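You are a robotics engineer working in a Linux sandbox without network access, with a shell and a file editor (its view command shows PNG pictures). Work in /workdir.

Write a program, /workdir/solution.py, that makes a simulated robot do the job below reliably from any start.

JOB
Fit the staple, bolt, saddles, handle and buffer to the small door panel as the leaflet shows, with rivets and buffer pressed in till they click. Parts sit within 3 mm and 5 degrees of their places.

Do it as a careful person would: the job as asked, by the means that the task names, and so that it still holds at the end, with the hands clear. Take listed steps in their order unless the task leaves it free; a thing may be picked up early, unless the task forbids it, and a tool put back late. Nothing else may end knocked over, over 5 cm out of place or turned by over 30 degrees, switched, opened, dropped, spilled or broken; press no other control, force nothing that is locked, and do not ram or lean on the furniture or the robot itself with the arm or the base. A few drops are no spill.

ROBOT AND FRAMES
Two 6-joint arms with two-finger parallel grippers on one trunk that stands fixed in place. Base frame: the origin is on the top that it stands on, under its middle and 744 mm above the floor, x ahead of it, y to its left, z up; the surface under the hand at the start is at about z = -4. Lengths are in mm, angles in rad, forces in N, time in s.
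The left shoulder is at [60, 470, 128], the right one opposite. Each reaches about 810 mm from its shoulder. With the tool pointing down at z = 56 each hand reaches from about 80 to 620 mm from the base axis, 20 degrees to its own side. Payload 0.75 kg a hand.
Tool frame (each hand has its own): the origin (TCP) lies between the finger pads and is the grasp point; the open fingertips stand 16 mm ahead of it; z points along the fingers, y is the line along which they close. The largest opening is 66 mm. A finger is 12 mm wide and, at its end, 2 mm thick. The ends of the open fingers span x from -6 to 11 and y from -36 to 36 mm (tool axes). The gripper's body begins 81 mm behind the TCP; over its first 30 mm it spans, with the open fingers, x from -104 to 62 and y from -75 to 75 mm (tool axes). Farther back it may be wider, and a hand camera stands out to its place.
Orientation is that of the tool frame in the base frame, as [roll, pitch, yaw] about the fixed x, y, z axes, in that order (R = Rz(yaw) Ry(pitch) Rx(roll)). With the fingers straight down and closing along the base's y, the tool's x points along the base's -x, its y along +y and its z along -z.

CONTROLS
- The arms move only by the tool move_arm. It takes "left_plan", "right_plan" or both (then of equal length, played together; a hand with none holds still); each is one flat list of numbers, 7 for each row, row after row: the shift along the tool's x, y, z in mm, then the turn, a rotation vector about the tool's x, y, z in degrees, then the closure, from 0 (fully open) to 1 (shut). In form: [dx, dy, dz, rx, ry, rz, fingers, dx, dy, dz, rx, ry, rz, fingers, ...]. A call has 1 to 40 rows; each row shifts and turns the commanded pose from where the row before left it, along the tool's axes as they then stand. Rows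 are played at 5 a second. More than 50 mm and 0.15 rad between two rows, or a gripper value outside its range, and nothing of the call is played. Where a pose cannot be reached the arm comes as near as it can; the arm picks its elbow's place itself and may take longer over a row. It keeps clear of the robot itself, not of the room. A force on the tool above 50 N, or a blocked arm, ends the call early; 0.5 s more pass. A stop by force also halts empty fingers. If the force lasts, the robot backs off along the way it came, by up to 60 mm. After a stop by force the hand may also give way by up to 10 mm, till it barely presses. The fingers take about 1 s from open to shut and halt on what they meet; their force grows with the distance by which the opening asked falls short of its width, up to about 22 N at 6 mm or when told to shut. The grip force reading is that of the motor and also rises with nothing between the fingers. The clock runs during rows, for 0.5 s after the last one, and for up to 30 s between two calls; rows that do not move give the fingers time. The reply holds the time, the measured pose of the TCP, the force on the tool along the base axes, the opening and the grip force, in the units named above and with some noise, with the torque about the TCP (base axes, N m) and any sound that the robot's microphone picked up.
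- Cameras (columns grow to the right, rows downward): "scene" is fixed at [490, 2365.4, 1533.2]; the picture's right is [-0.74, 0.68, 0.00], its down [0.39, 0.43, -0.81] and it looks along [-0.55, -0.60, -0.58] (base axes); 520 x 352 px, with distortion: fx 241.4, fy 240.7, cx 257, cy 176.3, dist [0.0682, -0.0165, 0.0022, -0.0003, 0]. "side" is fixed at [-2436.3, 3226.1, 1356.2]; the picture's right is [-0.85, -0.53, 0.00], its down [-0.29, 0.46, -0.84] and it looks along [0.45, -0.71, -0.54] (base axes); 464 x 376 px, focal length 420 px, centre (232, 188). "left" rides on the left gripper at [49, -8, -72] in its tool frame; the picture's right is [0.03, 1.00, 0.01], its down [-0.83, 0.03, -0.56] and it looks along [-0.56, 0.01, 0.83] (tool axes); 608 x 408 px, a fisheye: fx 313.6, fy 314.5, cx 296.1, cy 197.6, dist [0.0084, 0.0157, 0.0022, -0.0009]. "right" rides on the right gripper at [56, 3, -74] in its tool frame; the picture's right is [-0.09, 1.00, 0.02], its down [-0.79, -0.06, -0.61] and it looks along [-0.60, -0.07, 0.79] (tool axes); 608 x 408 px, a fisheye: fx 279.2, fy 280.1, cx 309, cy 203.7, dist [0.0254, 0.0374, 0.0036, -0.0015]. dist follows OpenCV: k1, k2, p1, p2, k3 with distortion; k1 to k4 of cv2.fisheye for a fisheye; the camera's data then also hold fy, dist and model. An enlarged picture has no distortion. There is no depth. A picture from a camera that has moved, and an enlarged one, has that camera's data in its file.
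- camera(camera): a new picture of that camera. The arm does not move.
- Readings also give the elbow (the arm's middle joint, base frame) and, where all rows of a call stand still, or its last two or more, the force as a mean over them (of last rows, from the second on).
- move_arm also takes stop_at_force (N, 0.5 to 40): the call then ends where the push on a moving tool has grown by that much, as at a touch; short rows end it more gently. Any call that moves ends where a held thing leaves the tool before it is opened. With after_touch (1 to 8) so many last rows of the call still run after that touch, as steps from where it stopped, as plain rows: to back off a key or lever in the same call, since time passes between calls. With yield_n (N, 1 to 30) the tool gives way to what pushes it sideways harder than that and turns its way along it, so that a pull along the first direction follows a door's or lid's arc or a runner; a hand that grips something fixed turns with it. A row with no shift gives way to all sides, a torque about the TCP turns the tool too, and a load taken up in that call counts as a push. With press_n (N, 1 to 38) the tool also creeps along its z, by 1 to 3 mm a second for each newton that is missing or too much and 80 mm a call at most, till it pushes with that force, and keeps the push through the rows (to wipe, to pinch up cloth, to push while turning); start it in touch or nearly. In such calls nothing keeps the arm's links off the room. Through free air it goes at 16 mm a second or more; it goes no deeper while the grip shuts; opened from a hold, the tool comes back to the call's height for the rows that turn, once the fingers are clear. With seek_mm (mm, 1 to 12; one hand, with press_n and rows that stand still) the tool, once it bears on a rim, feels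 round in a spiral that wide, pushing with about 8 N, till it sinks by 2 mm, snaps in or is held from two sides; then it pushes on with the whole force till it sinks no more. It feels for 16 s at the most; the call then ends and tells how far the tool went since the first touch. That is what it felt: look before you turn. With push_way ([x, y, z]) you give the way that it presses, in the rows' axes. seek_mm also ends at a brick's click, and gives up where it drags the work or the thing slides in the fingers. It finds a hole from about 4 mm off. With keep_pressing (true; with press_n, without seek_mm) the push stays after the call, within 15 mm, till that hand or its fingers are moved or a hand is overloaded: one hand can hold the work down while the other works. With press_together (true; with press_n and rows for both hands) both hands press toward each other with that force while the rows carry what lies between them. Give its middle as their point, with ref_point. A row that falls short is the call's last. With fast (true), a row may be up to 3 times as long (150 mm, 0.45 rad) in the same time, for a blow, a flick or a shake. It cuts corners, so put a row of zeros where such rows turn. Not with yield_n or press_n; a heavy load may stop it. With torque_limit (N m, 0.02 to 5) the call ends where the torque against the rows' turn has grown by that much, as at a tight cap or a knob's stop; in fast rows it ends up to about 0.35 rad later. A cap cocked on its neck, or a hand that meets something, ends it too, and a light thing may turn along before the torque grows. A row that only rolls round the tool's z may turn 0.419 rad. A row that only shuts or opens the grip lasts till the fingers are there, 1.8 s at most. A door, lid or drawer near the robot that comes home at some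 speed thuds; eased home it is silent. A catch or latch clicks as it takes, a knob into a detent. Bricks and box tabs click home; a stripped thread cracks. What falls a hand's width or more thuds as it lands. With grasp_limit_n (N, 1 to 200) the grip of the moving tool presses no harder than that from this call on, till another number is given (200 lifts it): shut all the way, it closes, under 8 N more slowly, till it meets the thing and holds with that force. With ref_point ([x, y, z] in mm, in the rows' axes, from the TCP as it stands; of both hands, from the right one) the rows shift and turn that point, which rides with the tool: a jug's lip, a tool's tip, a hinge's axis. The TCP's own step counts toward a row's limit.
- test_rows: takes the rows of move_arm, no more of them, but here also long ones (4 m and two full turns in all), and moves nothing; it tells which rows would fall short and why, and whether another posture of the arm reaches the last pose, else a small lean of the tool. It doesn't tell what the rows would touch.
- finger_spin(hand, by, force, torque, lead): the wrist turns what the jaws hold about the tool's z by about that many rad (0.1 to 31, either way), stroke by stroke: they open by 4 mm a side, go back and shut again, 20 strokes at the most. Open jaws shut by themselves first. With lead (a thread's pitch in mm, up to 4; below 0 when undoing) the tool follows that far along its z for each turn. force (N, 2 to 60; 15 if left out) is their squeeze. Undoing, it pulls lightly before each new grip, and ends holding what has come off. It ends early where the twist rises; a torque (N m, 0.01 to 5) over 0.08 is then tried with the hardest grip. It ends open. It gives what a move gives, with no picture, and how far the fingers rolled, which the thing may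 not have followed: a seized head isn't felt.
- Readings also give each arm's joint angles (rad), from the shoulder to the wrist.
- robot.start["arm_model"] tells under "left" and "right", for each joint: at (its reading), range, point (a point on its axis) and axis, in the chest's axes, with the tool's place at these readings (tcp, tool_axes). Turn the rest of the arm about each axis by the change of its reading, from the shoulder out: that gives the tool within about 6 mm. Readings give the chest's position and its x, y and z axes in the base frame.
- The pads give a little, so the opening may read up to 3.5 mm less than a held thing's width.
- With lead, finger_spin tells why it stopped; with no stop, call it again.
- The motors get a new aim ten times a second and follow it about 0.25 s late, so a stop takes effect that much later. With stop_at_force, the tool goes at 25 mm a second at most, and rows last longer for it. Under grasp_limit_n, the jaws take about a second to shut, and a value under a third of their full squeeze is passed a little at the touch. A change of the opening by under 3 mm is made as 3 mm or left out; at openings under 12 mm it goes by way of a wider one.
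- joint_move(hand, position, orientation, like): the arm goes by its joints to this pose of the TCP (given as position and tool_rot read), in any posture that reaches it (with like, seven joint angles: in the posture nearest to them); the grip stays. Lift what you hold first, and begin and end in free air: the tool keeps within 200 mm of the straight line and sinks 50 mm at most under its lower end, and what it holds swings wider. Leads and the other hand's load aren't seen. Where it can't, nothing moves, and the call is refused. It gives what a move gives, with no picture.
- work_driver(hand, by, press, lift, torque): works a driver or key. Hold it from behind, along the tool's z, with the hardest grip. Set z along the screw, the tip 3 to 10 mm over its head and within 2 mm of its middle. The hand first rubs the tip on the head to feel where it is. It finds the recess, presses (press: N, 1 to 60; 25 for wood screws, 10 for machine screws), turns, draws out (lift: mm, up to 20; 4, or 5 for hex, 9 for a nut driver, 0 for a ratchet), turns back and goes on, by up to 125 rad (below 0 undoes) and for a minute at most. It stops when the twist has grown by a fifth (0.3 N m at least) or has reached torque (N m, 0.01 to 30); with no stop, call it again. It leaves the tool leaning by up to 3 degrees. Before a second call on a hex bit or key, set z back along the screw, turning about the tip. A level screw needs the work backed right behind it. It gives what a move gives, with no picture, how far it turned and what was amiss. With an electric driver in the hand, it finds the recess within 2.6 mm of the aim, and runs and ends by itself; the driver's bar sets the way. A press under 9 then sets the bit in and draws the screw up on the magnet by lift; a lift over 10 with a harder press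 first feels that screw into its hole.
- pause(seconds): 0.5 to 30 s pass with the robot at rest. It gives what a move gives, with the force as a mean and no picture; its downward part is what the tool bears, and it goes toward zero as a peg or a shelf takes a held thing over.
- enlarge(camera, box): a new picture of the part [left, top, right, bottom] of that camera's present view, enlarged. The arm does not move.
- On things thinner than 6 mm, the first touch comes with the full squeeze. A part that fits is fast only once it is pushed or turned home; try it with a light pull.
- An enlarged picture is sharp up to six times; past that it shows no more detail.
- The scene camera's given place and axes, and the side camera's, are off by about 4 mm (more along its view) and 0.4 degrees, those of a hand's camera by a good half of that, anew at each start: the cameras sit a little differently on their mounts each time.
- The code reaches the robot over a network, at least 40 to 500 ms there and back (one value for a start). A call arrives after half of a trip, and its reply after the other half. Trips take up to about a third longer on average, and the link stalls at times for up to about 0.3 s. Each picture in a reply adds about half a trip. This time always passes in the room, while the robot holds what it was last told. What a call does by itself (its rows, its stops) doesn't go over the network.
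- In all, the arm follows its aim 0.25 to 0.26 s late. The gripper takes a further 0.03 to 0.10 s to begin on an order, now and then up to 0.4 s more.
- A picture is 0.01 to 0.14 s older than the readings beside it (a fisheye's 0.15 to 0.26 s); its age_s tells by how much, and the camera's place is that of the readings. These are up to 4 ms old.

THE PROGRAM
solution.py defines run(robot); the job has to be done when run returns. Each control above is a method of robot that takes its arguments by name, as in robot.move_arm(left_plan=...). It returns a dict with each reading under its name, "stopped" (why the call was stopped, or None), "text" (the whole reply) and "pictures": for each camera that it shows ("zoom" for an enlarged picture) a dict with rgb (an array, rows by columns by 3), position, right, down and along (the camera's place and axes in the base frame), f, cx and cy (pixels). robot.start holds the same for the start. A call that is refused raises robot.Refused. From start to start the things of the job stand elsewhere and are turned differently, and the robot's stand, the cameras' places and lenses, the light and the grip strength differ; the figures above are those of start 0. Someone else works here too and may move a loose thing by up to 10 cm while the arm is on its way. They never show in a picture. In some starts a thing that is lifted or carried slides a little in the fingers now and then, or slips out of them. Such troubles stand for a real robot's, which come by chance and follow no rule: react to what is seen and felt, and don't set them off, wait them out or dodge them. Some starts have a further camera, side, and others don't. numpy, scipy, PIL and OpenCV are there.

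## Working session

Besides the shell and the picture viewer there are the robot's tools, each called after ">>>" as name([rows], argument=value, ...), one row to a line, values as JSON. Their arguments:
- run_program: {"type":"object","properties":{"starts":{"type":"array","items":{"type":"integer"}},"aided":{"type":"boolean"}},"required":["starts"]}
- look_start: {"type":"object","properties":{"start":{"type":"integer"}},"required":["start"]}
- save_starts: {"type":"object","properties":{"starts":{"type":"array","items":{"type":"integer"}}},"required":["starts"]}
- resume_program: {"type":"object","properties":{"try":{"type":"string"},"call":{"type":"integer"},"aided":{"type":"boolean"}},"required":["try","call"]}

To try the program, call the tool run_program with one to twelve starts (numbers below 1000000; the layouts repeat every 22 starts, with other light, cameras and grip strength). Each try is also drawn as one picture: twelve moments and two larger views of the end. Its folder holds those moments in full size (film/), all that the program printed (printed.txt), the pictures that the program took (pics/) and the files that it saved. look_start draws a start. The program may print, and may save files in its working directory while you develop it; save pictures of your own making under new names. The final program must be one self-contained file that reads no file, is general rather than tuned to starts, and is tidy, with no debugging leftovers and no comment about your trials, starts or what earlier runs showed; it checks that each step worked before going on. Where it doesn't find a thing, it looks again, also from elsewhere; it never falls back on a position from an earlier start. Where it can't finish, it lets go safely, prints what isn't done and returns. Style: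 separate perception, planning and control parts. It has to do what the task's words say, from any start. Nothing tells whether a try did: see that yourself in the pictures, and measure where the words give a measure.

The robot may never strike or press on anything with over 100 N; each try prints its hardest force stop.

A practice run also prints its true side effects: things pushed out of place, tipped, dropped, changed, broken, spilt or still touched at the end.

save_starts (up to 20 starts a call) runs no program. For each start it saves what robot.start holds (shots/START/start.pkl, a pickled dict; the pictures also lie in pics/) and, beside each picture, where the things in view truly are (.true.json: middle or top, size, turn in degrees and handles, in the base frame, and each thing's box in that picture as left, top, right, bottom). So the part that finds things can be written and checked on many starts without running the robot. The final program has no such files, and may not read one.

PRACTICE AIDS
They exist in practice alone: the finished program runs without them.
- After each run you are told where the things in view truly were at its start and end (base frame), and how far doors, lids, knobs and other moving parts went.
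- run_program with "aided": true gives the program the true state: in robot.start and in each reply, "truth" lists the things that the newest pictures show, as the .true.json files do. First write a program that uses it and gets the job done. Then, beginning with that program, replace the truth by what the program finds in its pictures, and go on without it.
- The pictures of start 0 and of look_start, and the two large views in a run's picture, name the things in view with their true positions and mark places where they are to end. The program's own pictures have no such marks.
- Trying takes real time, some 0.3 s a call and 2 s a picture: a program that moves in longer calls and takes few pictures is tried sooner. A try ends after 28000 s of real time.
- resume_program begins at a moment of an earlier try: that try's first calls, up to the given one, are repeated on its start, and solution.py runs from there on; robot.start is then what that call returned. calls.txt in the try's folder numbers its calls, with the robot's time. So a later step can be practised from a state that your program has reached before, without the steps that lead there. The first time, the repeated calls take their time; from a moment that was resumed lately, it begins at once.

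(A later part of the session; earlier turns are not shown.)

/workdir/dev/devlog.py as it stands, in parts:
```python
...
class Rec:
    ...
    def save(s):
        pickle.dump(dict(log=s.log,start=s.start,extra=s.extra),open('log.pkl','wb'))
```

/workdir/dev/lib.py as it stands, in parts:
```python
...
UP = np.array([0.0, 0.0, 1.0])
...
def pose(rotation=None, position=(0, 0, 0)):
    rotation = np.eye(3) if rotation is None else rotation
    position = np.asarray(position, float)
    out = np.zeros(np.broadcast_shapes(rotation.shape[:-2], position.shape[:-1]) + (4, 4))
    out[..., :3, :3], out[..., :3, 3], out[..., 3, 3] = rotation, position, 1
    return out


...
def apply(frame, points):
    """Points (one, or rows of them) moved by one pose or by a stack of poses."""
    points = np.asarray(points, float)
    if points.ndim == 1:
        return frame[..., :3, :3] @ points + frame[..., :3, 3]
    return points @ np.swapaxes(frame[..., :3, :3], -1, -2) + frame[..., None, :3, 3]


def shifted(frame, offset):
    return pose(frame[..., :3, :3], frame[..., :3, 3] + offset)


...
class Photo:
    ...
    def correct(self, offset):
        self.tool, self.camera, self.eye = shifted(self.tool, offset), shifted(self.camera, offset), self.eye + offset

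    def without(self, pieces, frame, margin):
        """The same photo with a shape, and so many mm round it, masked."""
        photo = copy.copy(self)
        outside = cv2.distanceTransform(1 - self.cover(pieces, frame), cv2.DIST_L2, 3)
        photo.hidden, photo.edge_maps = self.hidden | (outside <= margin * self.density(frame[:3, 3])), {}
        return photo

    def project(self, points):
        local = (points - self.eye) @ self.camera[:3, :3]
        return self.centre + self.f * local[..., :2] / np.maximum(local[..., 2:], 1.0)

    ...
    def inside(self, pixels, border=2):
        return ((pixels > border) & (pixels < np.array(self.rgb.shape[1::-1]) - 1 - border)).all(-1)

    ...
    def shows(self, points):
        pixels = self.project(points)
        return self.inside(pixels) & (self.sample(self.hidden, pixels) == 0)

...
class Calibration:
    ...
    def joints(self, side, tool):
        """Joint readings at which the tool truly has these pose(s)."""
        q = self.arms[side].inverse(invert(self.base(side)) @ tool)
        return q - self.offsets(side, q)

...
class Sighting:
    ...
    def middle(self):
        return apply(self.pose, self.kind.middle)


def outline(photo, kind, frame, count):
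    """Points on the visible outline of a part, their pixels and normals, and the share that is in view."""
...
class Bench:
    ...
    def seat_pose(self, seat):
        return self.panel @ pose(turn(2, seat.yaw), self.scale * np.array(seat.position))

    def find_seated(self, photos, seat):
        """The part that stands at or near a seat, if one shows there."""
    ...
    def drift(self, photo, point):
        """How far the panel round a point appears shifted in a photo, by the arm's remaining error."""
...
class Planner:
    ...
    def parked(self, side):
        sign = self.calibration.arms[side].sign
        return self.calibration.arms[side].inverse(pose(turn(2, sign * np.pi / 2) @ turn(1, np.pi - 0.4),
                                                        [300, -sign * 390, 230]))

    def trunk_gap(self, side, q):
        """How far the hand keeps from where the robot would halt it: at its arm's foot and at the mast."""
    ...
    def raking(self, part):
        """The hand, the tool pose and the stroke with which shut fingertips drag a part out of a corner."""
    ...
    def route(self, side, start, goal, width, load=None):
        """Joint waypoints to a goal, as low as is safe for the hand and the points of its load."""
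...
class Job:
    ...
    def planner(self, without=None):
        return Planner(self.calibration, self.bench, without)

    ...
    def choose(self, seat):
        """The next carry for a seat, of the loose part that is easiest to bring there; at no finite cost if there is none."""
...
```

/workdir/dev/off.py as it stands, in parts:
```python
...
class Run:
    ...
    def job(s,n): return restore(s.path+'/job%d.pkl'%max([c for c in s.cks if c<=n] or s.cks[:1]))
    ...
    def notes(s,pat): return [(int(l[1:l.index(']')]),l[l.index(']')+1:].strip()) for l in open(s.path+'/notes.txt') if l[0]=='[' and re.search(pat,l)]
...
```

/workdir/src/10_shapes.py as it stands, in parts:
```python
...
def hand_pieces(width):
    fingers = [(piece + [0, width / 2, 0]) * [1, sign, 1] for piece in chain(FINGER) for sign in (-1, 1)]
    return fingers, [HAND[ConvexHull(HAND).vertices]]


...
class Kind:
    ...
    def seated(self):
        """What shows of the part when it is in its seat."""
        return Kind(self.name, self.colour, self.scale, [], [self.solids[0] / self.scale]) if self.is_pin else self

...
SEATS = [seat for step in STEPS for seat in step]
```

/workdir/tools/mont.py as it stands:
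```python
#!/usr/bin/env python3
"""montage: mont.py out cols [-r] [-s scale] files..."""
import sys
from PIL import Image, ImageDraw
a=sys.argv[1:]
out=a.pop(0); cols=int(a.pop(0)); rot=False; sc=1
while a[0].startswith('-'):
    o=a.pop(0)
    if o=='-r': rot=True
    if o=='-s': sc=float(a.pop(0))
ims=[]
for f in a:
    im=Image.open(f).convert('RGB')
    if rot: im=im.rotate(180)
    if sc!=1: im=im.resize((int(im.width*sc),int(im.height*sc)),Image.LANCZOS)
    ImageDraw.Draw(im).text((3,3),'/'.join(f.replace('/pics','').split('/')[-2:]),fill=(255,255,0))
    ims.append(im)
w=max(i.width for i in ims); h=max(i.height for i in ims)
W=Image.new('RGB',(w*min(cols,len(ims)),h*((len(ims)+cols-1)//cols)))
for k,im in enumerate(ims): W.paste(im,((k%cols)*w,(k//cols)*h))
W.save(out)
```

```bash
cd /workdir && sed -n 241,460p src/70_job.py; cat dev/devjob.py dev/off.py tools/build.py tools/ed.py tools/n.sh
```

```text
        if seen.support > 0.25:
            load.held = invert(photos[0].tool) @ seen.pose
        drift = arm.tool[:3, 3] - photos[0].tool[:3, 3]
        tool = kind.aligned(move.target, seen.pose) @ invert(load.held)
        if move.final and not np.isfinite(self.planner().costs(arm.side, tool[None], move.grip.fingers, 3)[0]):
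            raise Setback(f"the {kind.name} cannot be seated as it sits in the hand")
        return shifted(tool, drift)

    def lower(self, arm, kind, tool, lenient):
        """Lowers a part into its seat; tells whether it went in."""
        entry, nose = kind.entry - kind.proud, apply(self.load.held, -kind.entry * kind.is_pin * UP)
        arm.glide(shifted(tool, (entry + 9) * UP))
        arm.settle(shifted(tool, (entry + 3.5) * UP), nose)
        for height in (entry - 7, -1) if kind.is_pin else (-2,):
            arm.glide(shifted(tool, height * UP), 2.0, free=False)
            short = (apply(arm.tool, nose) - apply(tool, nose))[2]
            say(' down', apply(arm.tool, nose) - apply(tool, nose), round(height, 1), round(entry, 1), arm.reply.get(arm.side + '_mean force'))  #DEV
            if short > (entry - 3.5 if kind.is_pin else 1.4 + lenient):
                shot(arm.photo(apply(arm.tool, nose), 40), [], 'stuck0'); shot(self.arms[other(arm.side)].photo(apply(arm.tool, nose), 40), [], 'stuck1')  #DEV
                return False
        return True

    def place(self, move):
        """Carries the load to its target and lets go once it has gone all the way down."""
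        kind, held = move.part.kind, self.load.held
        planned = move.target @ (move.grip.tool if move is self.load.move else invert(held))
        over = self.calibration.joints(move.side, shifted(planned, HOVER * UP))
        arm = self.travel(move.side, over, apply(held, kind.probes))
        for attempt in range(6):
            tool = self.gauge(arm, move)
            if not move.final:
                arm.glide(shifted(tool, 8 * UP))
                arm.glide(shifted(tool, -1.5 * UP), 2.0, free=False)
                break
            if norm(to_twist(invert(arm.tool) @ tool)[3:]) > 7 * DEG:
                arm.glide(shifted(tool, HOVER * UP), rest=4)
            elif self.lower(arm, kind, tool, attempt >= 2):
                break
            else:
                arm.glide(shifted(tool, (kind.entry + 16) * UP), rest=4, free=False)
        else:
            raise Setback(f"the {kind.name} does not go into its seat")
        self.load, self.hint = None, move.target[:3, 3]
        arm.spread(move.grip.opening)
        arm.glide(shifted(tool, HOVER * UP), rest=4, free=False)

    def inspect(self, arm, seat):
        """Checks that a part is in its seat; a plate that sits amiss counts as loose."""
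        bench, kind, frame = self.bench, self.bench.kinds[seat.name], self.bench.seat_pose(seat)
        bench.fitted.pop(seat, None)
        self.hint = frame[:3, 3]
        seen = bench.find_seated(self.watch(arm, frame[:3, 3], kind.seated, frame), seat)
        if seen and (kind.is_pin or kind.distance(seen.pose, frame) < 1.5 + kind.radius / 50):
            bench.fitted[seat] = seen
        elif seen:
            bench.loose.append(seen)
        return seen is not None

    def review(self, seat):
        """Inspects a seat from above and, if nothing shows there, from aside."""
        point = apply(self.bench.seat_pose(seat), self.bench.kinds[seat.name].seated.middle)
        side, views = self.planner().two_views(point, 200)
        return any(self.inspect(self.travel(side, q, opening=Arm.SPAN), seat) for q in views)

    def check_seats(self):
        """Looks again at the parts that nothing holds in their seats, the topmost first."""
        fitted = self.bench.fitted
        for index, seat in reversed(list(enumerate(SEATS))):
            gaps = [norm(np.subtract(later.position, seat.position)) for later in SEATS[index + 1:] if later in fitted]
            if seat in fitted and seat not in self.clicked and min(gaps, default=np.inf) > fitted[seat].kind.radius:
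                self.review(seat)

    def carry(self, seat):
        """Brings a part to its seat, or one stage nearer to it."""
        for _ in range(4):
            move = self.choose(seat)
            if not np.isfinite(move.cost):
                return self.rake(move.part)
            self.failed.append((move.side, move.grip))
            if self.approach(move):
                break
            self.failed.pop()
        else:
            raise Setback(f"the {seat.name} does not lie as it seemed to")
        arm = self.arms[move.side]
        self.pick(move)
        clicks = arm.clicks
        self.place(move)
        if not move.final:
            move.part.pose = move.part.kind.rolled_level(move.target)
            if not self.bench.lies_plainly(Sighting(move.part.kind, move.target, 1, 1)):
                return self.search(True, self.hint)
            self.bench.loose.append(move.part)
        elif not (self.inspect(arm, seat) or self.review(seat)) or seat not in self.bench.fitted:
            raise Setback(f"the {seat.name} is not in its seat")
        elif arm.clicks > clicks:
            self.clicked.add(seat)
        self.failed.pop()

    def press(self, seat):
        """Presses a pin till it clicks."""
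        part = self.bench.fitted[seat]
        top = apply(self.bench.seat_pose(seat), part.kind.points[:, 2].max() * UP)
        side, tool = self.planner(part).pressing(top, self.busy)
        arm = self.travel(side, self.calibration.joints(side, shifted(tool, HOVER * UP)), opening=0)
        clicks, self.hint = arm.clicks, top
        tool = shifted(tool, self.bench.drift(arm.photo(top, 60), top))
        arm.glide(shifted(tool, 14 * UP))
        arm.settle(shifted(tool, 7 * UP), tolerance=1.0)
        try:
            arm.press(tool)
        finally:
            if arm.clicks > clicks:
                self.clicked.add(seat)
        arm.rise(HOVER)
        if seat not in self.clicked:
            raise Setback(f"the {seat.name} did not click")
        if not any(seat in self.bench.fitted for seat in self.open_seats()):
            self.check_seats()

    def unload(self):
        """Lifts the working hand clear and lays down what it still holds."""
        arm = self.arms[self.busy or SIDES[0]]
        tips = apply(arm.tool, FINGERTIP)
        if self.load:
            self.hint = tips
            arm.spread(0)
            self.load = self.load if arm.width > 1 else None
        height = self.planner().relief.clearance(tips[None], 10)
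        if height < HOVER - 10:
            arm.rise(HOVER - max(height, 0))
        if self.load:
            move = self.load.move
            move = self.planner().laying(move.part, move.side, move.grip, self.load.held)
            if not np.isfinite(move.cost):
                raise Setback(f"there is no room to lay the {move.part.kind.name} down")
            self.place(move)

    def recover(self):
        """Takes stock after a setback: checks the parts that are not fast yet and looks for the missing ones."""
        self.unload()
        hint = self.hint
        if hint is not None and self.bench.on_panel(hint, -40):
            self.check_seats()
        if self.bench.missing():
            self.search(True, hint)

    def open_seats(self):
        """The seats that still need work, in order. The pins of a step are all set before they are pressed."""
        fitted = self.bench.fitted if self.bench else {}
        return [seat for step in STEPS for seat in sorted(step, key=lambda seat: seat in fitted)
                if seat not in fitted or (fitted[seat].kind.is_pin and seat not in self.clicked)]

    def advance(self, seat):
        if not self.bench:
            self.calibrate()
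        elif not self.surveyed:
            self.bench.find_leaflet()
            self.search(False)
            self.surveyed = True
        elif seat in self.bench.fitted:
            self.press(seat)
        else:
            self.carry(seat)

    def note(self, setback):
        """Reports a setback. A call that was cut short leaves the commands of both arms unknown."""
        print(f"Setback: {setback}")
        for arm in self.arms.values():
            arm.command_known = False

    def assemble(self):
        tries, upset = dict.fromkeys(SEATS, 0), False
        while self.open_seats() and max(tries.values()) < self.PATIENCE:
            tries[self.open_seats()[0]] += 1
            try:
                if upset and self.surveyed:
                    self.recover()
                    checkpoint(self, 'recovered')  #DEV
                upset = False
                self.advance(self.open_seats()[0])
                checkpoint(self)  #DEV
            except (Setback, self.robot.Refused) as setback:
                self.note(setback)
                say('SETBACK', setback); checkpoint(self, 'upset'); watchdog()  #DEV
                upset = True

    def withdraw(self):
        """Lays down what is held and takes the hands away."""
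        for _ in range(3):
            try:
                if self.bench:
                    self.unload()
                return self.park()
            except (Setback, self.robot.Refused) as setback:
                self.note(setback)

    def report(self):
        for seat in self.open_seats():
            state = "has not clicked" if self.bench and seat in self.bench.fitted else "is not fitted"
            print(f"Not done: part {SEATS.index(seat) + 1} of {len(SEATS)}, a {seat.name}, {state}.")
        if not self.open_seats():
            print("All parts are fitted, and the rivets and the buffer have clicked.")


def run(robot):
    job = Job(robot)
    try:
        job.assemble()
    finally:
        job.withdraw()
        job.report()
"""development only: appended to the program; records, checkpoints, overlays"""
import sys,time,pickle,os,traceback; sys.path.insert(0,'/workdir/dev')
from devlog import *
from PIL import Image
def say(*a):
    if not REC: return VERBOSE and print(*a)
    with open('notes.txt','a') as f: print('[%d]'%len(REC.log),*[str(x).replace('np.float64','').replace('np.float32','').replace('np.','') for x in a],file=f)
def tw(T): return (to_twist(T)/[1,1,1,DEG,DEG,DEG]).round(2)
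class _P(pickle.Pickler):
    def persistent_id(s,o):
        if isinstance(o,Rec): return 'robot'
        if isinstance(o,Seat): return 'seat%d'%SEATS.index(o)
        if isinstance(o,type) and globals().get(o.__name__) is o: return 'cls'+o.__name__
        if isinstance(o,np.ndarray) and o.ndim==3 and o.dtype==np.uint8: return 'rgb%d,%d'%o.shape[:2]
class _U(pickle.Unpickler):
    def persistent_load(s,k):
        if k[:3]=='rgb': return np.zeros(eval(k[3:])+(3,),np.uint8)
        return REC if k=='robot' else SEATS[int(k[4:])] if k[:4]=='seat' else globals()[k[3:]]
def checkpoint(job,tag=''):
    if not job.bench: return
    keep=job.bench.overviews,job.calibration.sightings
    def bare(p):
        p=copy.copy(p); p.edge_maps={}
        for k in ('tone','hidden','grain'): p.__dict__.pop(k,None)
        return p
    job.bench.overviews=[bare(next(p for p in keep[0] if p.side==s)) for s in SIDES]
    job.calibration.sightings=[(bare(p),a,b) for p,a,b in keep[1]]; job.tag=tag
    _P(open('job%d.pkl'%len(REC.log),'wb')).dump(job); say('checkpoint',tag,'wall %.0f'%(time.time()-REC.t0))
    job.bench.overviews,job.calibration.sightings=keep
def restore(f):
    job=_U(open(f,'rb')).load(); B=job.bench; B.kinds=catalogue(B.scale)
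    for p in B.loose+list(B.fitted.values()): p.kind=B.kinds[p.kind.name]
    return job
def shot(p,things,tag):
    if not REC: return
    im=p.rgb.copy()
    for t in things:
        if t is None: continue
        for u in outline(p,t.kind,t.pose,160)[1]: cv2.circle(im,tuple(np.round(u*16).astype(int)),12,(0,255,0),-1,cv2.LINE_AA,4)
    if p.camera[2,1]>0: im=im[::-1,::-1]
    Image.fromarray(im).save('v%04d_%s.jpg'%(len(REC.log),tag),quality=88)
class Enough(BaseException): pass
SETBACKS=[0]; LIMIT=dict(setbacks=12,wall=1700)
def watchdog():
    SETBACKS[0]+=1
    if SETBACKS[0]>LIMIT['setbacks'] or time.time()-REC.t0>LIMIT['wall']: raise Enough()
REC=VERBOSE=None
MARKS=[]
RESUME=None
def run(robot):
    global REC
    REC=robot=Rec(robot)
    try:
        job=restore(RESUME) if RESUME else Job(robot)
        if RESUME and job.tag=='upset': job.recover()
        job.assemble(); job.withdraw(); job.report(); say('END open',len(job.open_seats()))
    except Enough: say('END gave up')
    except Exception: say('END crash',traceback.format_exc())
    finally: robot.save()
"""offline access to a run that has checkpoints"""
import sys,glob,time; sys.path.insert(0,'/workdir/dev')
import lib
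exec(open('/workdir/dev/devjob.py').read(),lib.__dict__)
from data import *
from lib import restore,tw
class Run:
    def __init__(s,r,k):
        s.path='/workdir/runs/%03d_start%d'%(r,k); s.L,s.Z=load(s.path); s.log=s.L['log']
        s.cks=sorted(int(re.findall(r'job(\d+)',f)[0]) for f in glob.glob(s.path+'/job*.pkl')); s.cal=s.job(9999).calibration if s.cks else None
    def job(s,n): return restore(s.path+'/job%d.pkl'%max([c for c in s.cks if c<=n] or s.cks[:1]))
    def __getitem__(s,n):
        e=[e for e in s.Z if e['n']==n][0]; cal=s.cal
        side=e['args']['camera']; pic=dict(e['pic'],rgb=rgb(e))
        q=cal.arms[side].inverse(stated_camera(pic)@invert(cal.mounts[side]))
        p=Photo(pic,side,q,e['last'][side+'_width'],cal); p.e=e; return p
    def truth(s,n,name=''): return [t for t in s.log[n-1]['reply'].get('truth') or [] if name in t['name']]
    def q(s,n,side): return s.cal.arms[side].inverse(stated_tool(s.log[n-1]['last'],side))
    def notes(s,pat): return [(int(l[1:l.index(']')]),l[l.index(']')+1:].strip()) for l in open(s.path+'/notes.txt') if l[0]=='[' and re.search(pat,l)]
def nums(l): return [float(x) for x in re.findall(r'-?\d+\.?\d*(?:e-?\d+)?',l)]
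#!/usr/bin/env python3
"""build.py [extra.py…|lib]: joins src/*.py into dev/lib.py and solution.py. Lines that end in #DEV are kept only with extras."""
import glob,sys,re
full='\n\n'.join(open(f).read().strip('\n')+'\n' for f in sorted(glob.glob('/workdir/src/*.py')))
code=re.sub(r'.*#DEV\n','',full)
open('/workdir/dev/lib.py','w').write(full+'\nMARKS=[]\nsay=shot=lambda *a:None\n')
if len(sys.argv)>1 and sys.argv[1]=='lib': sys.exit()
open('/workdir/solution.py','w').write((full if sys.argv[1:] else code)+''.join('\n\n'+open(f).read() for f in sys.argv[1:]))
def sub(f,a,b,n=1):
    f='/workdir/src/'+f if '/' not in f else f
    s=open(f).read(); assert s.count(a)>=1,(f,a); open(f,'w').write(s.replace(a,b) if n==0 else s.replace(a,b,n))
def between(f,a,b,new):
    f='/workdir/src/'+f if '/' not in f else f
    s=open(f).read(); i=s.index(a); j=s.index(b,i+1) if b else len(s); open(f,'w').write(s[:i]+new+s[j:])
H,S,C,R,B,P,K,J='00_head.py 10_shapes.py 20_camera.py 30_recognition.py 40_bench.py 50_planning.py 60_control.py 70_job.py'.split()
#!/bin/bash
# n.sh run start from to [pattern to drop]
awk -F'[][]' -v a=$3 -v b=$4 '$2+0>=a && $2+0<=b' /workdir/runs/$1_start$2/notes.txt | grep -vE "${5:-settle|checkpoint|drift}" | sed 's/  */ /g; s/\[ /[/g; s/ \]/]/g' | cut -c1-150
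```

```bash
cd /workdir && python3 tools/build.py dev/devjob.py && cat dev/t_plan.py && export OMP_NUM_THREADS=1 && (time python3 dev/t_plan.py 0 1 2 3 4 5 > /tmp/tp1.txt 2>&1 &  python3 dev/t_plan.py 6 7 8 9 10 11 > /tmp/tp2.txt 2>&1; wait); cat /tmp/tp1.txt /tmp/tp2.txt | cut -c1-260
```

```text
import sys,time; sys.path.insert(0,'/workdir/dev')
from data import *
def offline_bench(k):
    L,cal,P=photos(survey_run(k)); P=[p for p in P if p.tag!='leaflet']
    cal.sightings=[(p,0,0) for p in P if p.tag!='survey']; B=Bench(cal); B.overviews=P; f='/workdir/dev/bench%d.pkl'%k
    B.find_leaflet()
    F,best=pickle.load(open(f,'rb'))
    for kind,T in zip(B.furniture,F): B.furniture[kind]=None if T is None else Sighting(kind,T,1,1)
    B.loose=[Sighting(B.kinds[n],T,1,1) for _,n,T in best]; B.loose=[B.grounded(s,s.middle+300*UP) for s in B.loose]
    return cal,B
if __name__=='__main__':
  for k in map(int,sys.argv[1:]):
    cal,B=offline_bench(k); print(k,[x.name for x in B.missing()],end=' '); t0=time.time()
    job=Job.__new__(Job); job.calibration,job.bench,job.failed=cal,B,[]
    for seat in SEATS:
        o=seat.name[:3]+':'
        for it in range(4):
            try: m=job.choose(seat)
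            except Setback as e: o+='FAIL%s'%job.hint; m=None; break
            if not np.isfinite(m.cost):
                s,T,w=job.planner(m.part).raking(m.part); o+='RAKE%s %s %s'%(s[0],to_twist(T),w); part=m.part; break
            o+='L'*(m.leeway>0)
            part=m.part; pl=job.planner(part)
            tl=lambda T:np.arccos(min(1,-(T@m.grip.tool)[2,2]))/DEG
            o+='%s%.0f(%d,%d)'%(m.side[0],m.cost,tl(part.pose),tl(m.target))
            try: o+='.'*(len(pl.route(m.side,*cal.joints(m.side,shifted(np.array([part.pose,m.target])@m.grip.tool,40*UP)),m.grip.width,apply(invert(m.grip.tool),part.kind.probes)))>3)
            except Setback: o+='NOROUTE'
            part.pose=m.target
            if m.final: break
            o+='>'
        print(o,end=' ')
        if m: B.loose.remove(part)
        B.fitted[seat]=Sighting(B.kinds[seat.name],B.seat_pose(seat),1,1)
    print('%.0fs'%(time.time()-t0))
0 [] sta:r1(0,0) riv:r3(34,44) riv:r2(29,49) bol:l8(4,9)>r1(0,0) sad:r1(0,0) sad:r1(0,0) riv:r3(28,49) riv:r5(23,54) riv:r8(0,0)>r2(28,49) riv:r9(14,14)>r3(33,44) han:l1(0,0) riv:r15(0,0)>r4(28,49) riv:RAKEr [ 217.76 -355.79   20.97   -1.91    2.49    0.  ] [-
1 [] sta:r1(0,0) riv:r4(28,49) riv:r4(28,49) bol:l2(20,19) sad:r1(10,9) sad:r1(0,0) riv:r3(39,39) riv:r4(28,49) riv:r5(23,54) riv:l5(33,44) han:l1(0,0) riv:r8(0,0)>l3(28,49) riv:l8(15,14)>l2(28,49) buf:r3(34,54) 10s
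2 [] sta:r1(0,0) riv:r3(29,49) riv:r3(29,49) bol:l5(32,29). sad:r1(0,0) sad:r2(19,19) riv:r3(34,44) riv:r4(28,49) riv:r3(28,49) riv:r5(24,54) han:l1(0,0) riv:r9(14,14)>l3(28,49) riv:l9(15,14)>l2(28,49) buf:r3(35,54) 9s
3 [] sta:r1(0,0) riv:r3(29,49). riv:r3(23,54) bol:l5(11,9) sad:r1(10,9). sad:l3(20,20) riv:r3(28,49) riv:r3(33,44) riv:r2(28,49) riv:r12(15,14)>r3(33,44) han:l1(0,0) riv:r9(0,0)>l4(23,54) riv:r8(15,14)>r2(28,49) buf:r3(35,54) 13s
4 [] sta:r1(0,0) riv:r3(23,54) riv:r3(23,54) bol:l2(7,9) sad:r1(9,9) sad:r1(10,10) riv:r3(34,44) riv:r4(28,49) riv:r3(34,44) riv:l4(28,49) han:l1(0,0) riv:r9(0,0)>l3(28,49) riv:r6(23,54) buf:r9(0,0)>r3(35,54) 8s
5 [] sta:r1(0,0) riv:r4(28,49) riv:r3(24,54) bol:l6(27,29) sad:r1(10,9) sad:r1(19,20) riv:r3(33,44) riv:r3(28,49) riv:r8(0,0)>r3(28,49) riv:r8(14,14)>r3(33,44) han:l1(0,0) riv:r9(0,0)>l3(33,44) riv:l10(29,29)>l2(28,49) buf:r8(0,0)>r3(35,54) 16s
6 [] sta:r1(0,0) riv:r4(24,54). riv:r3(24,54) bol:l2(5,9). sad:r1(10,10) sad:r1(0,0) riv:r3(23,54). riv:r3(29,49) riv:r2(28,49) riv:r3(34,44) han:l1(0,0) riv:r11(29,29)>l3(28,49) riv:r8(15,14)>r3(33,44) buf:r8(0,0)>r3(35,54) 10s
7 [] sta:r1(0,0) riv:r3(29,49) riv:r3(24,54) bol:Ll7(3,0)>r1(0,0) sad:r1(10,9) sad:r1(0,0) riv:r4(24,54) riv:r3(29,49) riv:r3(28,49) riv:r9(14,14)>r3(33,44) han:l1(0,0) riv:r9(0,0)>l3(28,49) riv:r8(0,0)>r2(28,49) buf:r10(30,29)>r3(35,54) 20s
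8 [] sta:r2(20,19) riv:r3(23,54) riv:r4(24,54) bol:l3(27,29) sad:r1(9,9) sad:r1(0,0) riv:r4(33,44) riv:r4(29,49) riv:r4(23,54) riv:r5(23,54) han:l1(0,0) riv:r9(0,0)>l3(23,54) riv:r4(23,54) buf:r8(0,0)>r3(35,54) 9s
9 [] sta:r1(0,0) riv:r3(34,44) riv:r4(24,54) bol:Ll8(4,0) sad:r1(10,9) sad:r1(9,9) riv:r8(0,0)>r2(28,49). riv:r8(0,0)>r3(33,44) riv:r8(0,0)>r2(28,49) riv:r13(15,14)>r3(33,44) han:l1(0,0) riv:r10(14,14)>r4(28,49). riv:r17(15,14)>r3(28,49) buf:r3(34,54) 25s
10 [] sta:r1(0,0) riv:r3(34,44) riv:r3(29,49) bol:l1(2,0) sad:r1(10,9) sad:r1(0,0) riv:r4(28,49) riv:r3(33,44) riv:r4(24,54) riv:r9(15,14)>r3(33,44) han:l3(0,0) riv:r10(15,14)>l3(23,54) riv:r8(0,0)>r3(28,49) buf:r8(0,0)>r3(35,54) 14s
11 [] sta:r1(9,9) riv:l4(23,54) riv:r4(23,54) bol:l6(4,0)>r1(0,0) sad:r1(0,0) sad:r1(0,0) riv:r3(29,49) riv:r4(29,49) riv:r4(23,54) riv:r5(23,54) han:l1(10,9) riv:r11(14,14)>l5(28,49) riv:r9(0,0)>r2(28,49) buf:r4(34,54) 19s
real	1m22.058s
user	1m21.085s
sys	0m0.342s
```

```bash
cd /workdir && export OMP_NUM_THREADS=1 && cat > /tmp/a.py <<'E'
import sys; sys.path.insert(0,'/workdir/dev')
from off import *
for k,n in ((31,540),(7,9999)):
    R=Run(25,k); print(R.cks)
    for x in R.notes('SETBACK|move'): print(x)
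E
python3 /tmp/a.py | cut -c1-170 | tail -70
```

```text
(551, 'SETBACK the right arm fell short')
(556, 'move rivet 12 right True 5.2 [-49.75 -56.56   0.46] grip 4 to [199.65  61.9   32.77] leeway 3')
(558, 'SETBACK the right arm fell short')
(563, 'move rivet 12 right True 5.2 [-49.75 -56.56   0.46] grip 4 to [199.65  61.9   32.77] leeway 3')
(565, 'SETBACK the right arm fell short')
(570, 'move rivet 12 right True 5.2 [-49.75 -56.56   0.46] grip 4 to [199.65  61.9   32.77] leeway 3')
(572, 'SETBACK the right arm fell short')
(577, 'move rivet 12 right True 5.2 [-49.75 -56.56   0.46] grip 4 to [199.65  61.9   32.77] leeway 3')
(579, 'SETBACK the right arm fell short')
(584, 'move rivet 12 right True 5.2 [-49.75 -56.56   0.46] grip 4 to [199.65  61.9   32.77] leeway 3')
(586, 'SETBACK the right arm fell short')
(591, 'move rivet 12 right True 5.2 [-49.75 -56.56   0.46] grip 4 to [199.65  61.9   32.77] leeway 3')
(593, 'SETBACK the right arm fell short')
(598, 'move rivet 12 right True 5.2 [-49.75 -56.56   0.46] grip 4 to [199.65  61.9   32.77] leeway 3')
(600, 'SETBACK the right arm fell short')
(605, 'move rivet 12 right True 5.2 [-49.75 -56.56   0.46] grip 4 to [199.65  61.9   32.77] leeway 3')
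(607, 'SETBACK the right arm fell short')
[35, 85, 103, 126, 148, 158, 169, 185, 208, 230, 248, 275, 295, 312, 323, 341, 354, 376, 387, 397, 415, 417, 422, 424, 429, 431, 436, 438, 443, 445, 450, 452, 457, 459, 4
(85, 'move staple 0 right True 0.5 [ 443.12 -273.44    6.84] grip 13 to [295.47 -74.91  22.59] leeway 0')
(87, 'pick moved [-0.7   0.33  0.38] 0.9 0.72 1.0 0.85')
(103, 'move rivet 1 right True 2.9 [470.66 -72.47  -1.49] grip 6 to [293.82 -52.56  29.76] leeway 0')
(106, 'pick moved [-0.72  0.06  0.31] 0.8 0.63 1.0 0.78')
(126, 'move rivet 2 right True 2.6 [ 416.91 -218.72   -1.45] grip 6 to [297.13 -97.26  29.76] leeway 0')
(128, 'pick moved [-0.4   0.23  0.35] 0.6 0.69 1.0 0.72')
(169, 'move bolt 3 left False 7.5 [410.58 297.29   2.43] grip 9 to [152.46 -26.18   0.46] leeway 1.5')
(172, 'pick moved [0.2  0.09 0.16] 0.6 0.61 0.92 0.67')
(185, 'move bolt 3 right True 0.8 [120.   -40.     0.41] grip 8 to [343.9  -71.32  28.38] leeway 0')
(188, 'pick moved [-0.9   0.32  0.1 ] 1.3 0.75 0.88 0.67')
(208, 'move saddle 4 right True 2.5 [ 171.84 -294.34    1.06] grip 6 to [339.77 -15.45  22.59] leeway 0')
(210, 'pick moved [-0.2  -0.08  0.52] 0.7 0.72 0.88 0.84')
(230, 'move saddle 5 right True 2.3 [ 540.26 -367.      1.23] grip 2 to [ 347.42 -118.82   22.59] leeway 0')
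(232, 'pick moved [-0.45  0.3   0.26] 0.7 0.8 1.0 0.76')
(248, 'move rivet 6 right True 3.3 [ 186.   -173.86   -1.49] grip 5 to [361.19 -13.86  29.76] leeway 0')
(250, 'pick moved [-0.66 -0.01  0.4 ] 0.8 0.68 1.0 0.63')
(275, 'move rivet 7 right True 3.6 [ 442.11 -355.5    -1.46] grip 4 to [318.34 -17.03  29.76] leeway 0')
(277, 'pick moved [-0.28  0.4   0.37] 0.6 0.63 1.0 0.68')
(323, 'move rivet 8 right True 3.7 [ 141.19 -130.19   -1.48] grip 7 to [ 368.84 -117.24   29.76] leeway 0')
(325, 'pick moved [-0.47 -0.32  0.27] 0.7 0.6 1.0 0.63')
(341, 'move rivet 9 right False 8.1 [ 352.15 -450.38   -1.43] grip 34 to [ 438.55 -374.61   -0.37] leeway 0')
(343, 'pick moved [ 0.52 -0.03  0.39] 0.7 0.61 1.0 0.59')
(354, 'move rivet 9 right True 2.8 [ 440.   -380.     -1.49] grip 2 to [ 326.   -120.41   29.76] leeway 0')
(356, 'pick moved [-0.81  0.43  0.39] 1.2 0.71 1.0 0.59')
(397, 'move handle 10 left True 0.6 [182.91 224.27  11.21] grip 40 to [301.45  59.44  22.59] leeway 0')
(400, 'pick moved [-0.17 -0.32 -0.02] 0.4 0.68 1.0 0.68')
(415, 'move rivet 11 right False 10.2 [ 124.51 -327.39   -1.4 ] grip 24 to [104.84 142.79  -0.37] leeway 0')
(417, 'SETBACK the right arm fell short')
(422, 'move rivet 11 right False 10.2 [ 124.51 -327.39   -1.4 ] grip 24 to [104.84 142.79  -0.37] leeway 0')
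(424, 'SETBACK the right arm fell short')
(429, 'move rivet 11 right False 10.2 [ 124.51 -327.39   -1.4 ] grip 24 to [104.84 142.79  -0.37] leeway 0')
(431, 'SETBACK the right arm fell short')
(436, 'move rivet 11 right False 10.2 [ 124.51 -327.39   -1.4 ] grip 24 to [104.84 142.79  -0.37] leeway 0')
(438, 'SETBACK the right arm fell short')
(443, 'move rivet 11 right False 10.2 [ 124.51 -327.39   -1.4 ] grip 24 to [104.84 142.79  -0.37] leeway 0')
(445, 'SETBACK the right arm fell short')
(450, 'move rivet 11 right False 10.2 [ 124.51 -327.39   -1.4 ] grip 24 to [104.84 142.79  -0.37] leeway 0')
(452, 'SETBACK the right arm fell short')
(457, 'move rivet 11 right False 10.2 [ 124.51 -327.39   -1.4 ] grip 24 to [104.84 142.79  -0.37] leeway 0')
(459, 'SETBACK the right arm fell short')
(464, 'move rivet 11 right False 10.2 [ 124.51 -327.39   -1.4 ] grip 24 to [104.84 142.79  -0.37] leeway 0')
(466, 'SETBACK the right arm fell short')
(471, 'move rivet 11 right False 10.2 [ 124.51 -327.39   -1.4 ] grip 24 to [104.84 142.79  -0.37] leeway 0')
(473, 'SETBACK the right arm fell short')
(478, 'move rivet 11 right False 10.2 [ 124.51 -327.39   -1.4 ] grip 24 to [104.84 142.79  -0.37] leeway 0')
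(480, 'SETBACK the right arm fell short')
(485, 'move rivet 11 right False 10.2 [ 124.51 -327.39   -1.4 ] grip 24 to [104.84 142.79  -0.37] leeway 0')
(487, 'SETBACK the right arm fell short')
(492, 'move rivet 11 right False 10.2 [ 124.51 -327.39   -1.4 ] grip 24 to [104.84 142.79  -0.37] leeway 0')
(494, 'SETBACK the right arm fell short')
(499, 'move rivet 11 right False 10.2 [ 124.51 -327.39   -1.4 ] grip 24 to [104.84 142.79  -0.37] leeway 0')
(501, 'SETBACK the right arm fell short')
```

```bash
cd /workdir && export OMP_NUM_THREADS=1 && cat > /tmp/a.py <<'E'
import sys; sys.path.insert(0,'/workdir/dev')
from off import *
lib.VERBOSE=True
for k,n,s in ((31,540,12),(7,415,11)):
    R=Run(25,k); job=R.job(n); t=time.time()
    print([(p.kind.name,p.middle.round()) for p in job.bench.loose])
    m=job.choose(SEATS[s]); print(time.time()-t)
    if not np.isfinite(m.cost):
        try: print(job.planner(m.part).raking(m.part))
        except Setback as e: print(e)
    else:
        q=job.calibration.joints(m.side,np.array([m.part.pose@m.grip.tool,shifted(m.part.pose@m.grip.tool,40*UP)])); print(q,job.planner().trunk_gap(m.side,q))
        print(job.planner().route(m.side,job.planner().parked(m.side),q[1],30))
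E
python3 /tmp/a.py | cut -c1-170 | tail -70
```

```text
[('buffer', array([ 259., -390.,    5.])), ('rivet', array([-50., -57.,   0.]))]
move rivet 12 right False 12.7 [-49.75 -56.56   0.46] grip 44 to [ 402.91 -385.04    1.6 ] leeway 0
1.2304353713989258
[[ 1.86  0.27  2.02 -0.14  0.65 -2.82]
 [ 1.86  0.19  1.97 -0.13  0.78 -2.83]] [11.64 16.59]
[array([ 0.01, -0.39,  1.9 ,  0.4 ,  1.52, -1.58]), array([ 0.6 , -0.25,  2.19,  0.08,  1.29, -2.14]), array([ 0.8 , -0.17,  2.18, -0.02,  0.94, -2.61]), array([ 1.86,  0
[('rivet', array([ 125., -327.,   -1.])), ('rivet', array([ 328., -402.,   -2.])), ('buffer', array([ 228., -432.,    3.]))]
move rivet 11 right False 10.2 [ 124.51 -327.39   -1.4 ] grip 32 to [142.79  44.84  -0.37] leeway 0
1.280665636062622
[[ 0.99 -0.2   2.64  0.12  0.91  0.58]
 [ 0.99 -0.33  2.58  0.09  1.11  0.62]] [ 0.16 11.42]
[array([ 0.99, -0.33,  2.58,  0.09,  1.11,  0.62])]
```

```bash
cd /workdir && export OMP_NUM_THREADS=1 && tools/n.sh 025 27 480 520; cat > /tmp/a.py <<'E'
import sys; sys.path.insert(0,'/workdir/dev')
from off import *
lib.VERBOSE=True
R=Run(25,27); job=R.job(500); B=job.bench
print([SEATS.index(s) for s in B.fitted])
for n in (502,505,508):
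    p=R[n]; print(n,p.side)
    for s in (11,12):
        seat=SEATS[s]; kind=B.kinds[seat.name]; frame=B.seat_pose(seat)
        p=R[n]; p.correct(-B.drift(p.without(kind.seated.pieces,frame,2.5),frame[:3,3]))
        B.find_seated([p],seat)
E
python3 /tmp/a.py | cut -c1-170 | tail -70
```

```text
[483] at grip [0.36 0.47 0.26] [0.06, 1.54, 6.66]
[484] shut 9.0 10.3 [0.66 -0.01 0.2]
[488] held [-0.23 0.12 -0.31 -0.03 -1.16 -0.] 0.78 9.0
[498] down [-0.84 0.6 -0.62] 3.7 10.7 [-1.7, 1.46, 0.68]
[499] down [-0.24 0.58 -1.6] -1 10.7 [1.61, -1.37, -0.36]
[503] seated rivet [0.21 0.09 1.37 -0.35 -0.1 0.01] 1.43 0.67 0.33
[506] seated rivet [0.23 0.08 1.39 -0.2 -0.15 0.01] 1.44 0.77 0.45
[509] seated rivet [0.13 0.16 1.34 0.5 0.33 0.02] 1.41 0.61 0.26
[509] SETBACK the rivet is not in its seat
[512] seated handle [0.32 -0.04 0.11 -0.01 0.19 -0.37] 0.6 0.77 1.02
[514] overview 0 left ['rivet']
[515] suspect rivet [380.83 61.37 34.61] 0.8 None
[516] suspect rivet [452.54 240.06 0.23] 0.6 None
[517] suspect rivet [360.28 -18.86 28.36] 0.54 None
[518] suspect rivet [452.65 348.12 0.18] 0.51 None
[519] suspect rivet [546.81 213.11 0.22] 0.42 None
[520] suspect rivet [439.11 230.22 0.19] 0.38 None
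[0, 1, 2, 3, 4, 6, 7, 5, 8, 9, 10]
502 left
 seated rivet [ 0.26 -0.06  1.25 -0.48 -0.03  0.  ] 1.32 0.65 0.9
 seated rivet [ 1.86 -0.21 -0.19  0.42  0.1  -0.01] 1.9 0.26 -0.66
505 left
 seated rivet [ 0.25  0.03  2.87  0.14  0.12 -0.  ] 2.9 0.87 1.12
 seated rivet [0. 0. 0. 0. 0. 0.] 0.0 0.0 0.0
508 left
 seated rivet [ 0.54 -0.78 -0.46  0.43  0.5   0.  ] 1.12 0.51 0.76
 seated rivet [0. 0. 0. 0. 0. 0.] 0.0 0.0 0.0
```

```bash
cd /workdir && export OMP_NUM_THREADS=1 && cat > dev/t_seated.py <<'E'
"""find_seated on filled and on empty seats, in the photo pairs of a run"""
import sys; sys.path.insert(0,'/workdir/dev')
from off import *
out=[]
def spy(*a):
    if a[0]==' seated': out.append(a)
lib.say=spy
run=int(sys.argv[1])
for k in map(int,sys.argv[2:]):
    R=Run(run,k); T={};F={}
    for n,l in R.notes(' seated'):
        job=R.job(n); B=job.bench
        for i,seat in enumerate(SEATS):
            kind=B.kinds[seat.name]; frame=B.seat_pose(seat)
            P=[R[n-1],R[n]]
            if P[0].shows(apply(frame,kind.seated.points)).mean()<0.5 or not P[0].inside(P[0].project(frame[:3,3]),60): continue
            there=seat in B.fitted
            if not there and any(s not in B.fitted for s in SEATS[:max(0,i-2)]): continue
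            if there and np.random.rand()<0.7: continue
            P[1]=P[1].without(sum(hand_pieces(P[0].width),[]),P[0].tool,1.5)
            for p in P: p.correct(-B.drift(p.without(kind.seated.pieces,frame,2.5),frame[:3,3]))
            r=B.find_seated(P,seat); a=out[-1]
            (T if there else F).setdefault(seat.name,[]).append((a[5] if kind.is_pin else a[4],n,i))
    print(k,'true min',{a:(float(min(b)[0]),)+min(b)[1:] for a,b in T.items()}); print(k,'empty max',{a:(float(max(b)[0]),)+max(b)[1:] for a,b in F.items()},flush=True)
E
(timeout 570 python3 dev/t_seated.py 25 2 3 6 7 10 > /tmp/tp1.txt 2>&1 &  timeout 570 python3 dev/t_seated.py 25 11 23 26 27 30 31 > /tmp/tp2.txt 2>&1; wait); cat /tmp/tp1.txt /tmp/tp2.txt | cut -c1-260
```

```text
2 true min {'staple': (0.61, 145, 0), 'rivet': (-0.5, 508, 11), 'saddle': (0.41, 475, 4), 'bolt': (0.45, 364, 3), 'handle': (0.71, 475, 10)}
2 empty max {'rivet': (0.05, 107, 2), 'bolt': (0.15, 145, 3), 'saddle': (0.21, 226, 4), 'buffer': (-0.58, 475, 13)}
3 true min {'staple': (0.42, 490, 0), 'rivet': (0.11, 490, 6), 'saddle': (0.52, 258, 4), 'bolt': (0.54, 211, 3)}
3 empty max {'rivet': (-0.04, 90, 2), 'bolt': (0.22, 109, 3), 'saddle': (0.28, 166, 4), 'buffer': (-0.49, 413, 13)}
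6 true min {'staple': (0.47, 190, 0), 'rivet': (-0.75, 495, 11), 'saddle': (0.54, 277, 4), 'bolt': (0.52, 347, 3), 'handle': (0.75, 463, 10), 'buffer': (1.09, 568, 13)}
6 empty max {'rivet': (-0.07, 347, 9), 'bolt': (0.15, 109, 3), 'saddle': (0.5, 304, 5)}
7 true min {'rivet': (0.71, 148, 2), 'saddle': (0.46, 275, 4), 'handle': (0.8, 492, 10)}
7 empty max {'rivet': (-0.07, 103, 2), 'bolt': (0.17, 126, 3), 'saddle': (0.23, 208, 5)}
10 true min {'rivet': (-0.38, 516, 11), 'staple': (0.46, 205, 0), 'saddle': (0.53, 345, 4), 'buffer': (1.0, 574, 13)}
10 empty max {'rivet': (-0.01, 345, 9), 'bolt': (0.13, 158, 3), 'saddle': (0.25, 205, 4), 'handle': (0.37, 428, 10), 'buffer': (-0.54, 482, 13)}
11 true min {'staple': (0.53, 90, 0), 'rivet': (0.3, 282, 6), 'saddle': (0.5, 324, 5), 'handle': (0.78, 587, 10), 'buffer': (1.07, 650, 13)}
11 empty max {'rivet': (0.49, 472, 12), 'bolt': (0.16, 109, 3), 'saddle': (0.25, 197, 4)}
23 true min {'staple': (0.48, 238, 0), 'rivet': (-0.2, 481, 8), 'bolt': (0.5, 238, 3), 'saddle': (0.45, 303, 4), 'handle': (0.71, 443, 10)}
23 empty max {'rivet': (-0.08, 303, 9), 'saddle': (0.25, 184, 4), 'bolt': (0.13, 145, 3), 'handle': (0.19, 303, 10), 'buffer': (-0.49, 409, 13)}
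26 true min {'rivet': (-0.25, 557, 8), 'staple': (0.5, 206, 0), 'bolt': (0.49, 266, 3), 'saddle': (0.56, 266, 5)}
26 empty max {'rivet': (0.26, 266, 7), 'bolt': (0.18, 140, 3), 'saddle': (0.44, 323, 5)}
27 true min {'rivet': (0.69, 503, 1), 'saddle': (0.52, 404, 5), 'staple': (0.45, 354, 0)}
27 empty max {'rivet': (1.02, 506, 11), 'bolt': (0.16, 123, 3), 'saddle': (0.22, 123, 4)}
30 true min {'staple': (0.51, 375, 0), 'rivet': (0.06, 479, 1), 'saddle': (0.5, 375, 4), 'handle': (0.7, 499, 10)}
30 empty max {'rivet': (-0.12, 375, 9), 'bolt': (0.13, 171, 3), 'saddle': (0.22, 220, 4), 'buffer': (-0.4, 479, 13)}
31 true min {'staple': (0.45, 422, 0), 'rivet': (0.84, 422, 2), 'bolt': (0.45, 422, 3), 'saddle': (0.47, 422, 5), 'handle': (0.62, 538, 10)}
31 empty max {'rivet': (0.09, 538, 12), 'bolt': (0.13, 137, 3), 'saddle': (0.23, 186, 4), 'handle': (0.23, 422, 10)}
```

```bash
cd /workdir && export OMP_NUM_THREADS=1 && cat > /tmp/a.py <<'E'
import sys; sys.path.insert(0,'/workdir/dev')
from off import *
lib.VERBOSE=True
ims=[]
for k,n,i in ((11,472,12),(11,472,11),(26,266,7),(10,428,10)):
    R=Run(25,k); job=R.job(n); B=job.bench
    seat=SEATS[i]; kind=B.kinds[seat.name]; frame=B.seat_pose(seat)
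    P=[R[n-1],R[n]]
    P[1]=P[1].without(sum(hand_pieces(P[0].width),[]),P[0].tool,1.5)
    for p in P: p.correct(-B.drift(p.without(kind.seated.pieces,frame,2.5),frame[:3,3]))
    r=B.find_seated(P,seat); print(B.wood, P[0].grain)
    im=P[0].rgb.copy()
    for u in outline(P[0],kind.seated,frame,60)[1]: cv2.circle(im,tuple(np.round(u).astype(int)),1,(0,255,0),-1)
    ims.append(cv2.resize(im,(450,450)))
from PIL import Image
Image.fromarray(np.hstack(ims)).save('/tmp/a.png')
E
python3 /tmp/a.py | cut -c1-170 | tail -70
```

```text
 seated rivet [ 2.34 -0.67  5.14 -0.17  0.39 -0.01] 5.73 0.48 0.49
{'right': array([101.55,  92.16,  51.35], dtype=float32), 'left': array([101.54,  90.64,  48.59], dtype=float32)} 0.64516854
 seated rivet [ 0.25 -0.33  1.35 -0.28 -0.06  0.  ] 1.44 0.76 1.01
{'right': array([101.55,  92.16,  51.35], dtype=float32), 'left': array([101.54,  90.64,  48.59], dtype=float32)} 0.64516854
 seated rivet [ 0.33  1.81  0.58 -0.73 -0.07 -0.03] 2.0 0.25 0.26
{'right': array([90.59, 80.7 , 53.67], dtype=float32), 'left': array([81.22, 74.42, 46.55], dtype=float32)} 0.64508533
 seated handle [ 1.26  2.49 -0.55  2.71 -1.33  3.22] 6.21 0.37 0.62
{'right': array([93.84, 84.93, 66.97], dtype=float32), 'left': array([80.89, 66.93, 46.18], dtype=float32)} 0.9511721
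```

View /tmp/a.png

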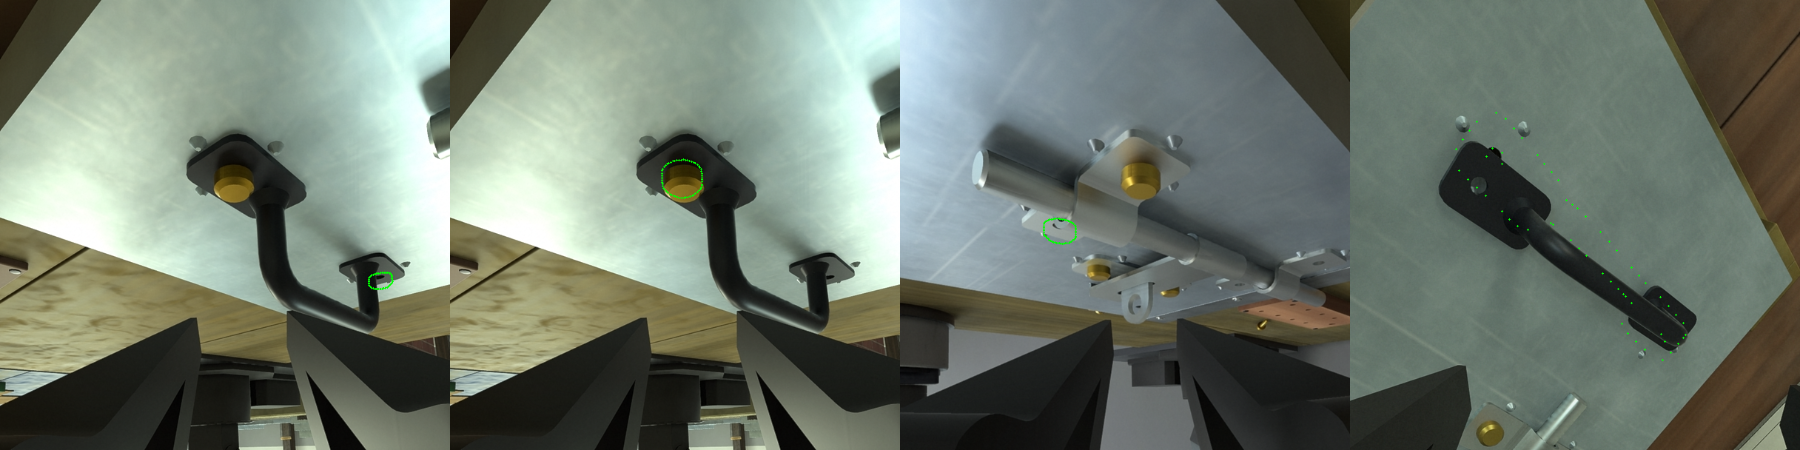

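```bash
cd /workdir && tools/n.sh 025 10 400 430 'settle|checkpoint'; ls runs/025_start10/v04[012]*; python3 tools/mont.py /tmp/a.png 4 -s 0.55 runs/025_start10/v04[012]*held*
```

```text
[400] move handle 10 left True 5.1 [194.2 397.64 8.05] grip 35 to [255.21 111.95 19.85] leeway 0
[402] SETBACK the left arm fell short
[402] move handle 10 left True 5.1 [194.2 397.64 8.05] grip 35 to [255.21 111.95 19.85] leeway 0
[405] pick moved [0.58 0.05 -0.12] 0.8 0.7 0.82 0.72
[409] at grip [0.75 0.24 0.67] [-0.11, -0.06, 1.16]
[410] shut 7.3 8.6 [0.61 0.38 0.57]
[414] drift left [0.96 0.68 0.07] 0.68 0.96
[414] drift right [0.68 0.22 -0.22] 0.59 0.96
[414] held [-0.92 -0.27 -0.19 0.51 1.41 1.75] 0.29 7.3
[418] down [0.81 -1.84 1.29] -2 2.2 [0.69, 0.46, 6.25]
[422] drift left [0.97 0.64 -0.15] 0.76 0.85
[422] drift right [0.52 0.05 -0.3] 0.49 1.0
[422] seated handle [0.98 0.12 0.34 2.02 -2.37 0.2] 3.33 0.32 0.57
[425] drift left [0.74 0.81 0.13] 0.77 0.79
[425] drift right [0.5 0.16 -0.33] 0.51 1.0
[425] seated handle [1.19 1.34 0.33 4.58 -2.33 1.08] 4.41 0.31 0.56
[428] drift left [0.78 0.97 -0.15] 0.73 0.79
[428] drift right [0.45 0.2 -0.36] 0.5 1.0
[428] seated handle [1.26 2.49 -0.55 2.71 -1.33 3.22] 6.21 0.37 0.62
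[428] SETBACK the handle is not in its seat
[428] move handle 10 left True 0.5 [255.93 113.69 36.6] grip 40 to [255.21 111.95 19.85] leeway 0
[430] pick moved [1.69 -4.99 0.99] 11.9 0.64 0.97 0.37
[430] move handle 10 left True 0.5 [257.62 108.7 37.59] grip 40 to [255.21 111.95 19.85] leeway 0
runs/025_start10/v0405_pick.jpg
runs/025_start10/v0414_held0.jpg
runs/025_start10/v0414_held1.jpg
runs/025_start10/v0422_seated0.jpg
runs/025_start10/v0422_seated1.jpg
runs/025_start10/v0425_seated0.jpg
runs/025_start10/v0425_seated1.jpg
runs/025_start10/v0428_seated0.jpg
runs/025_start10/v0428_seated1.jpg
```

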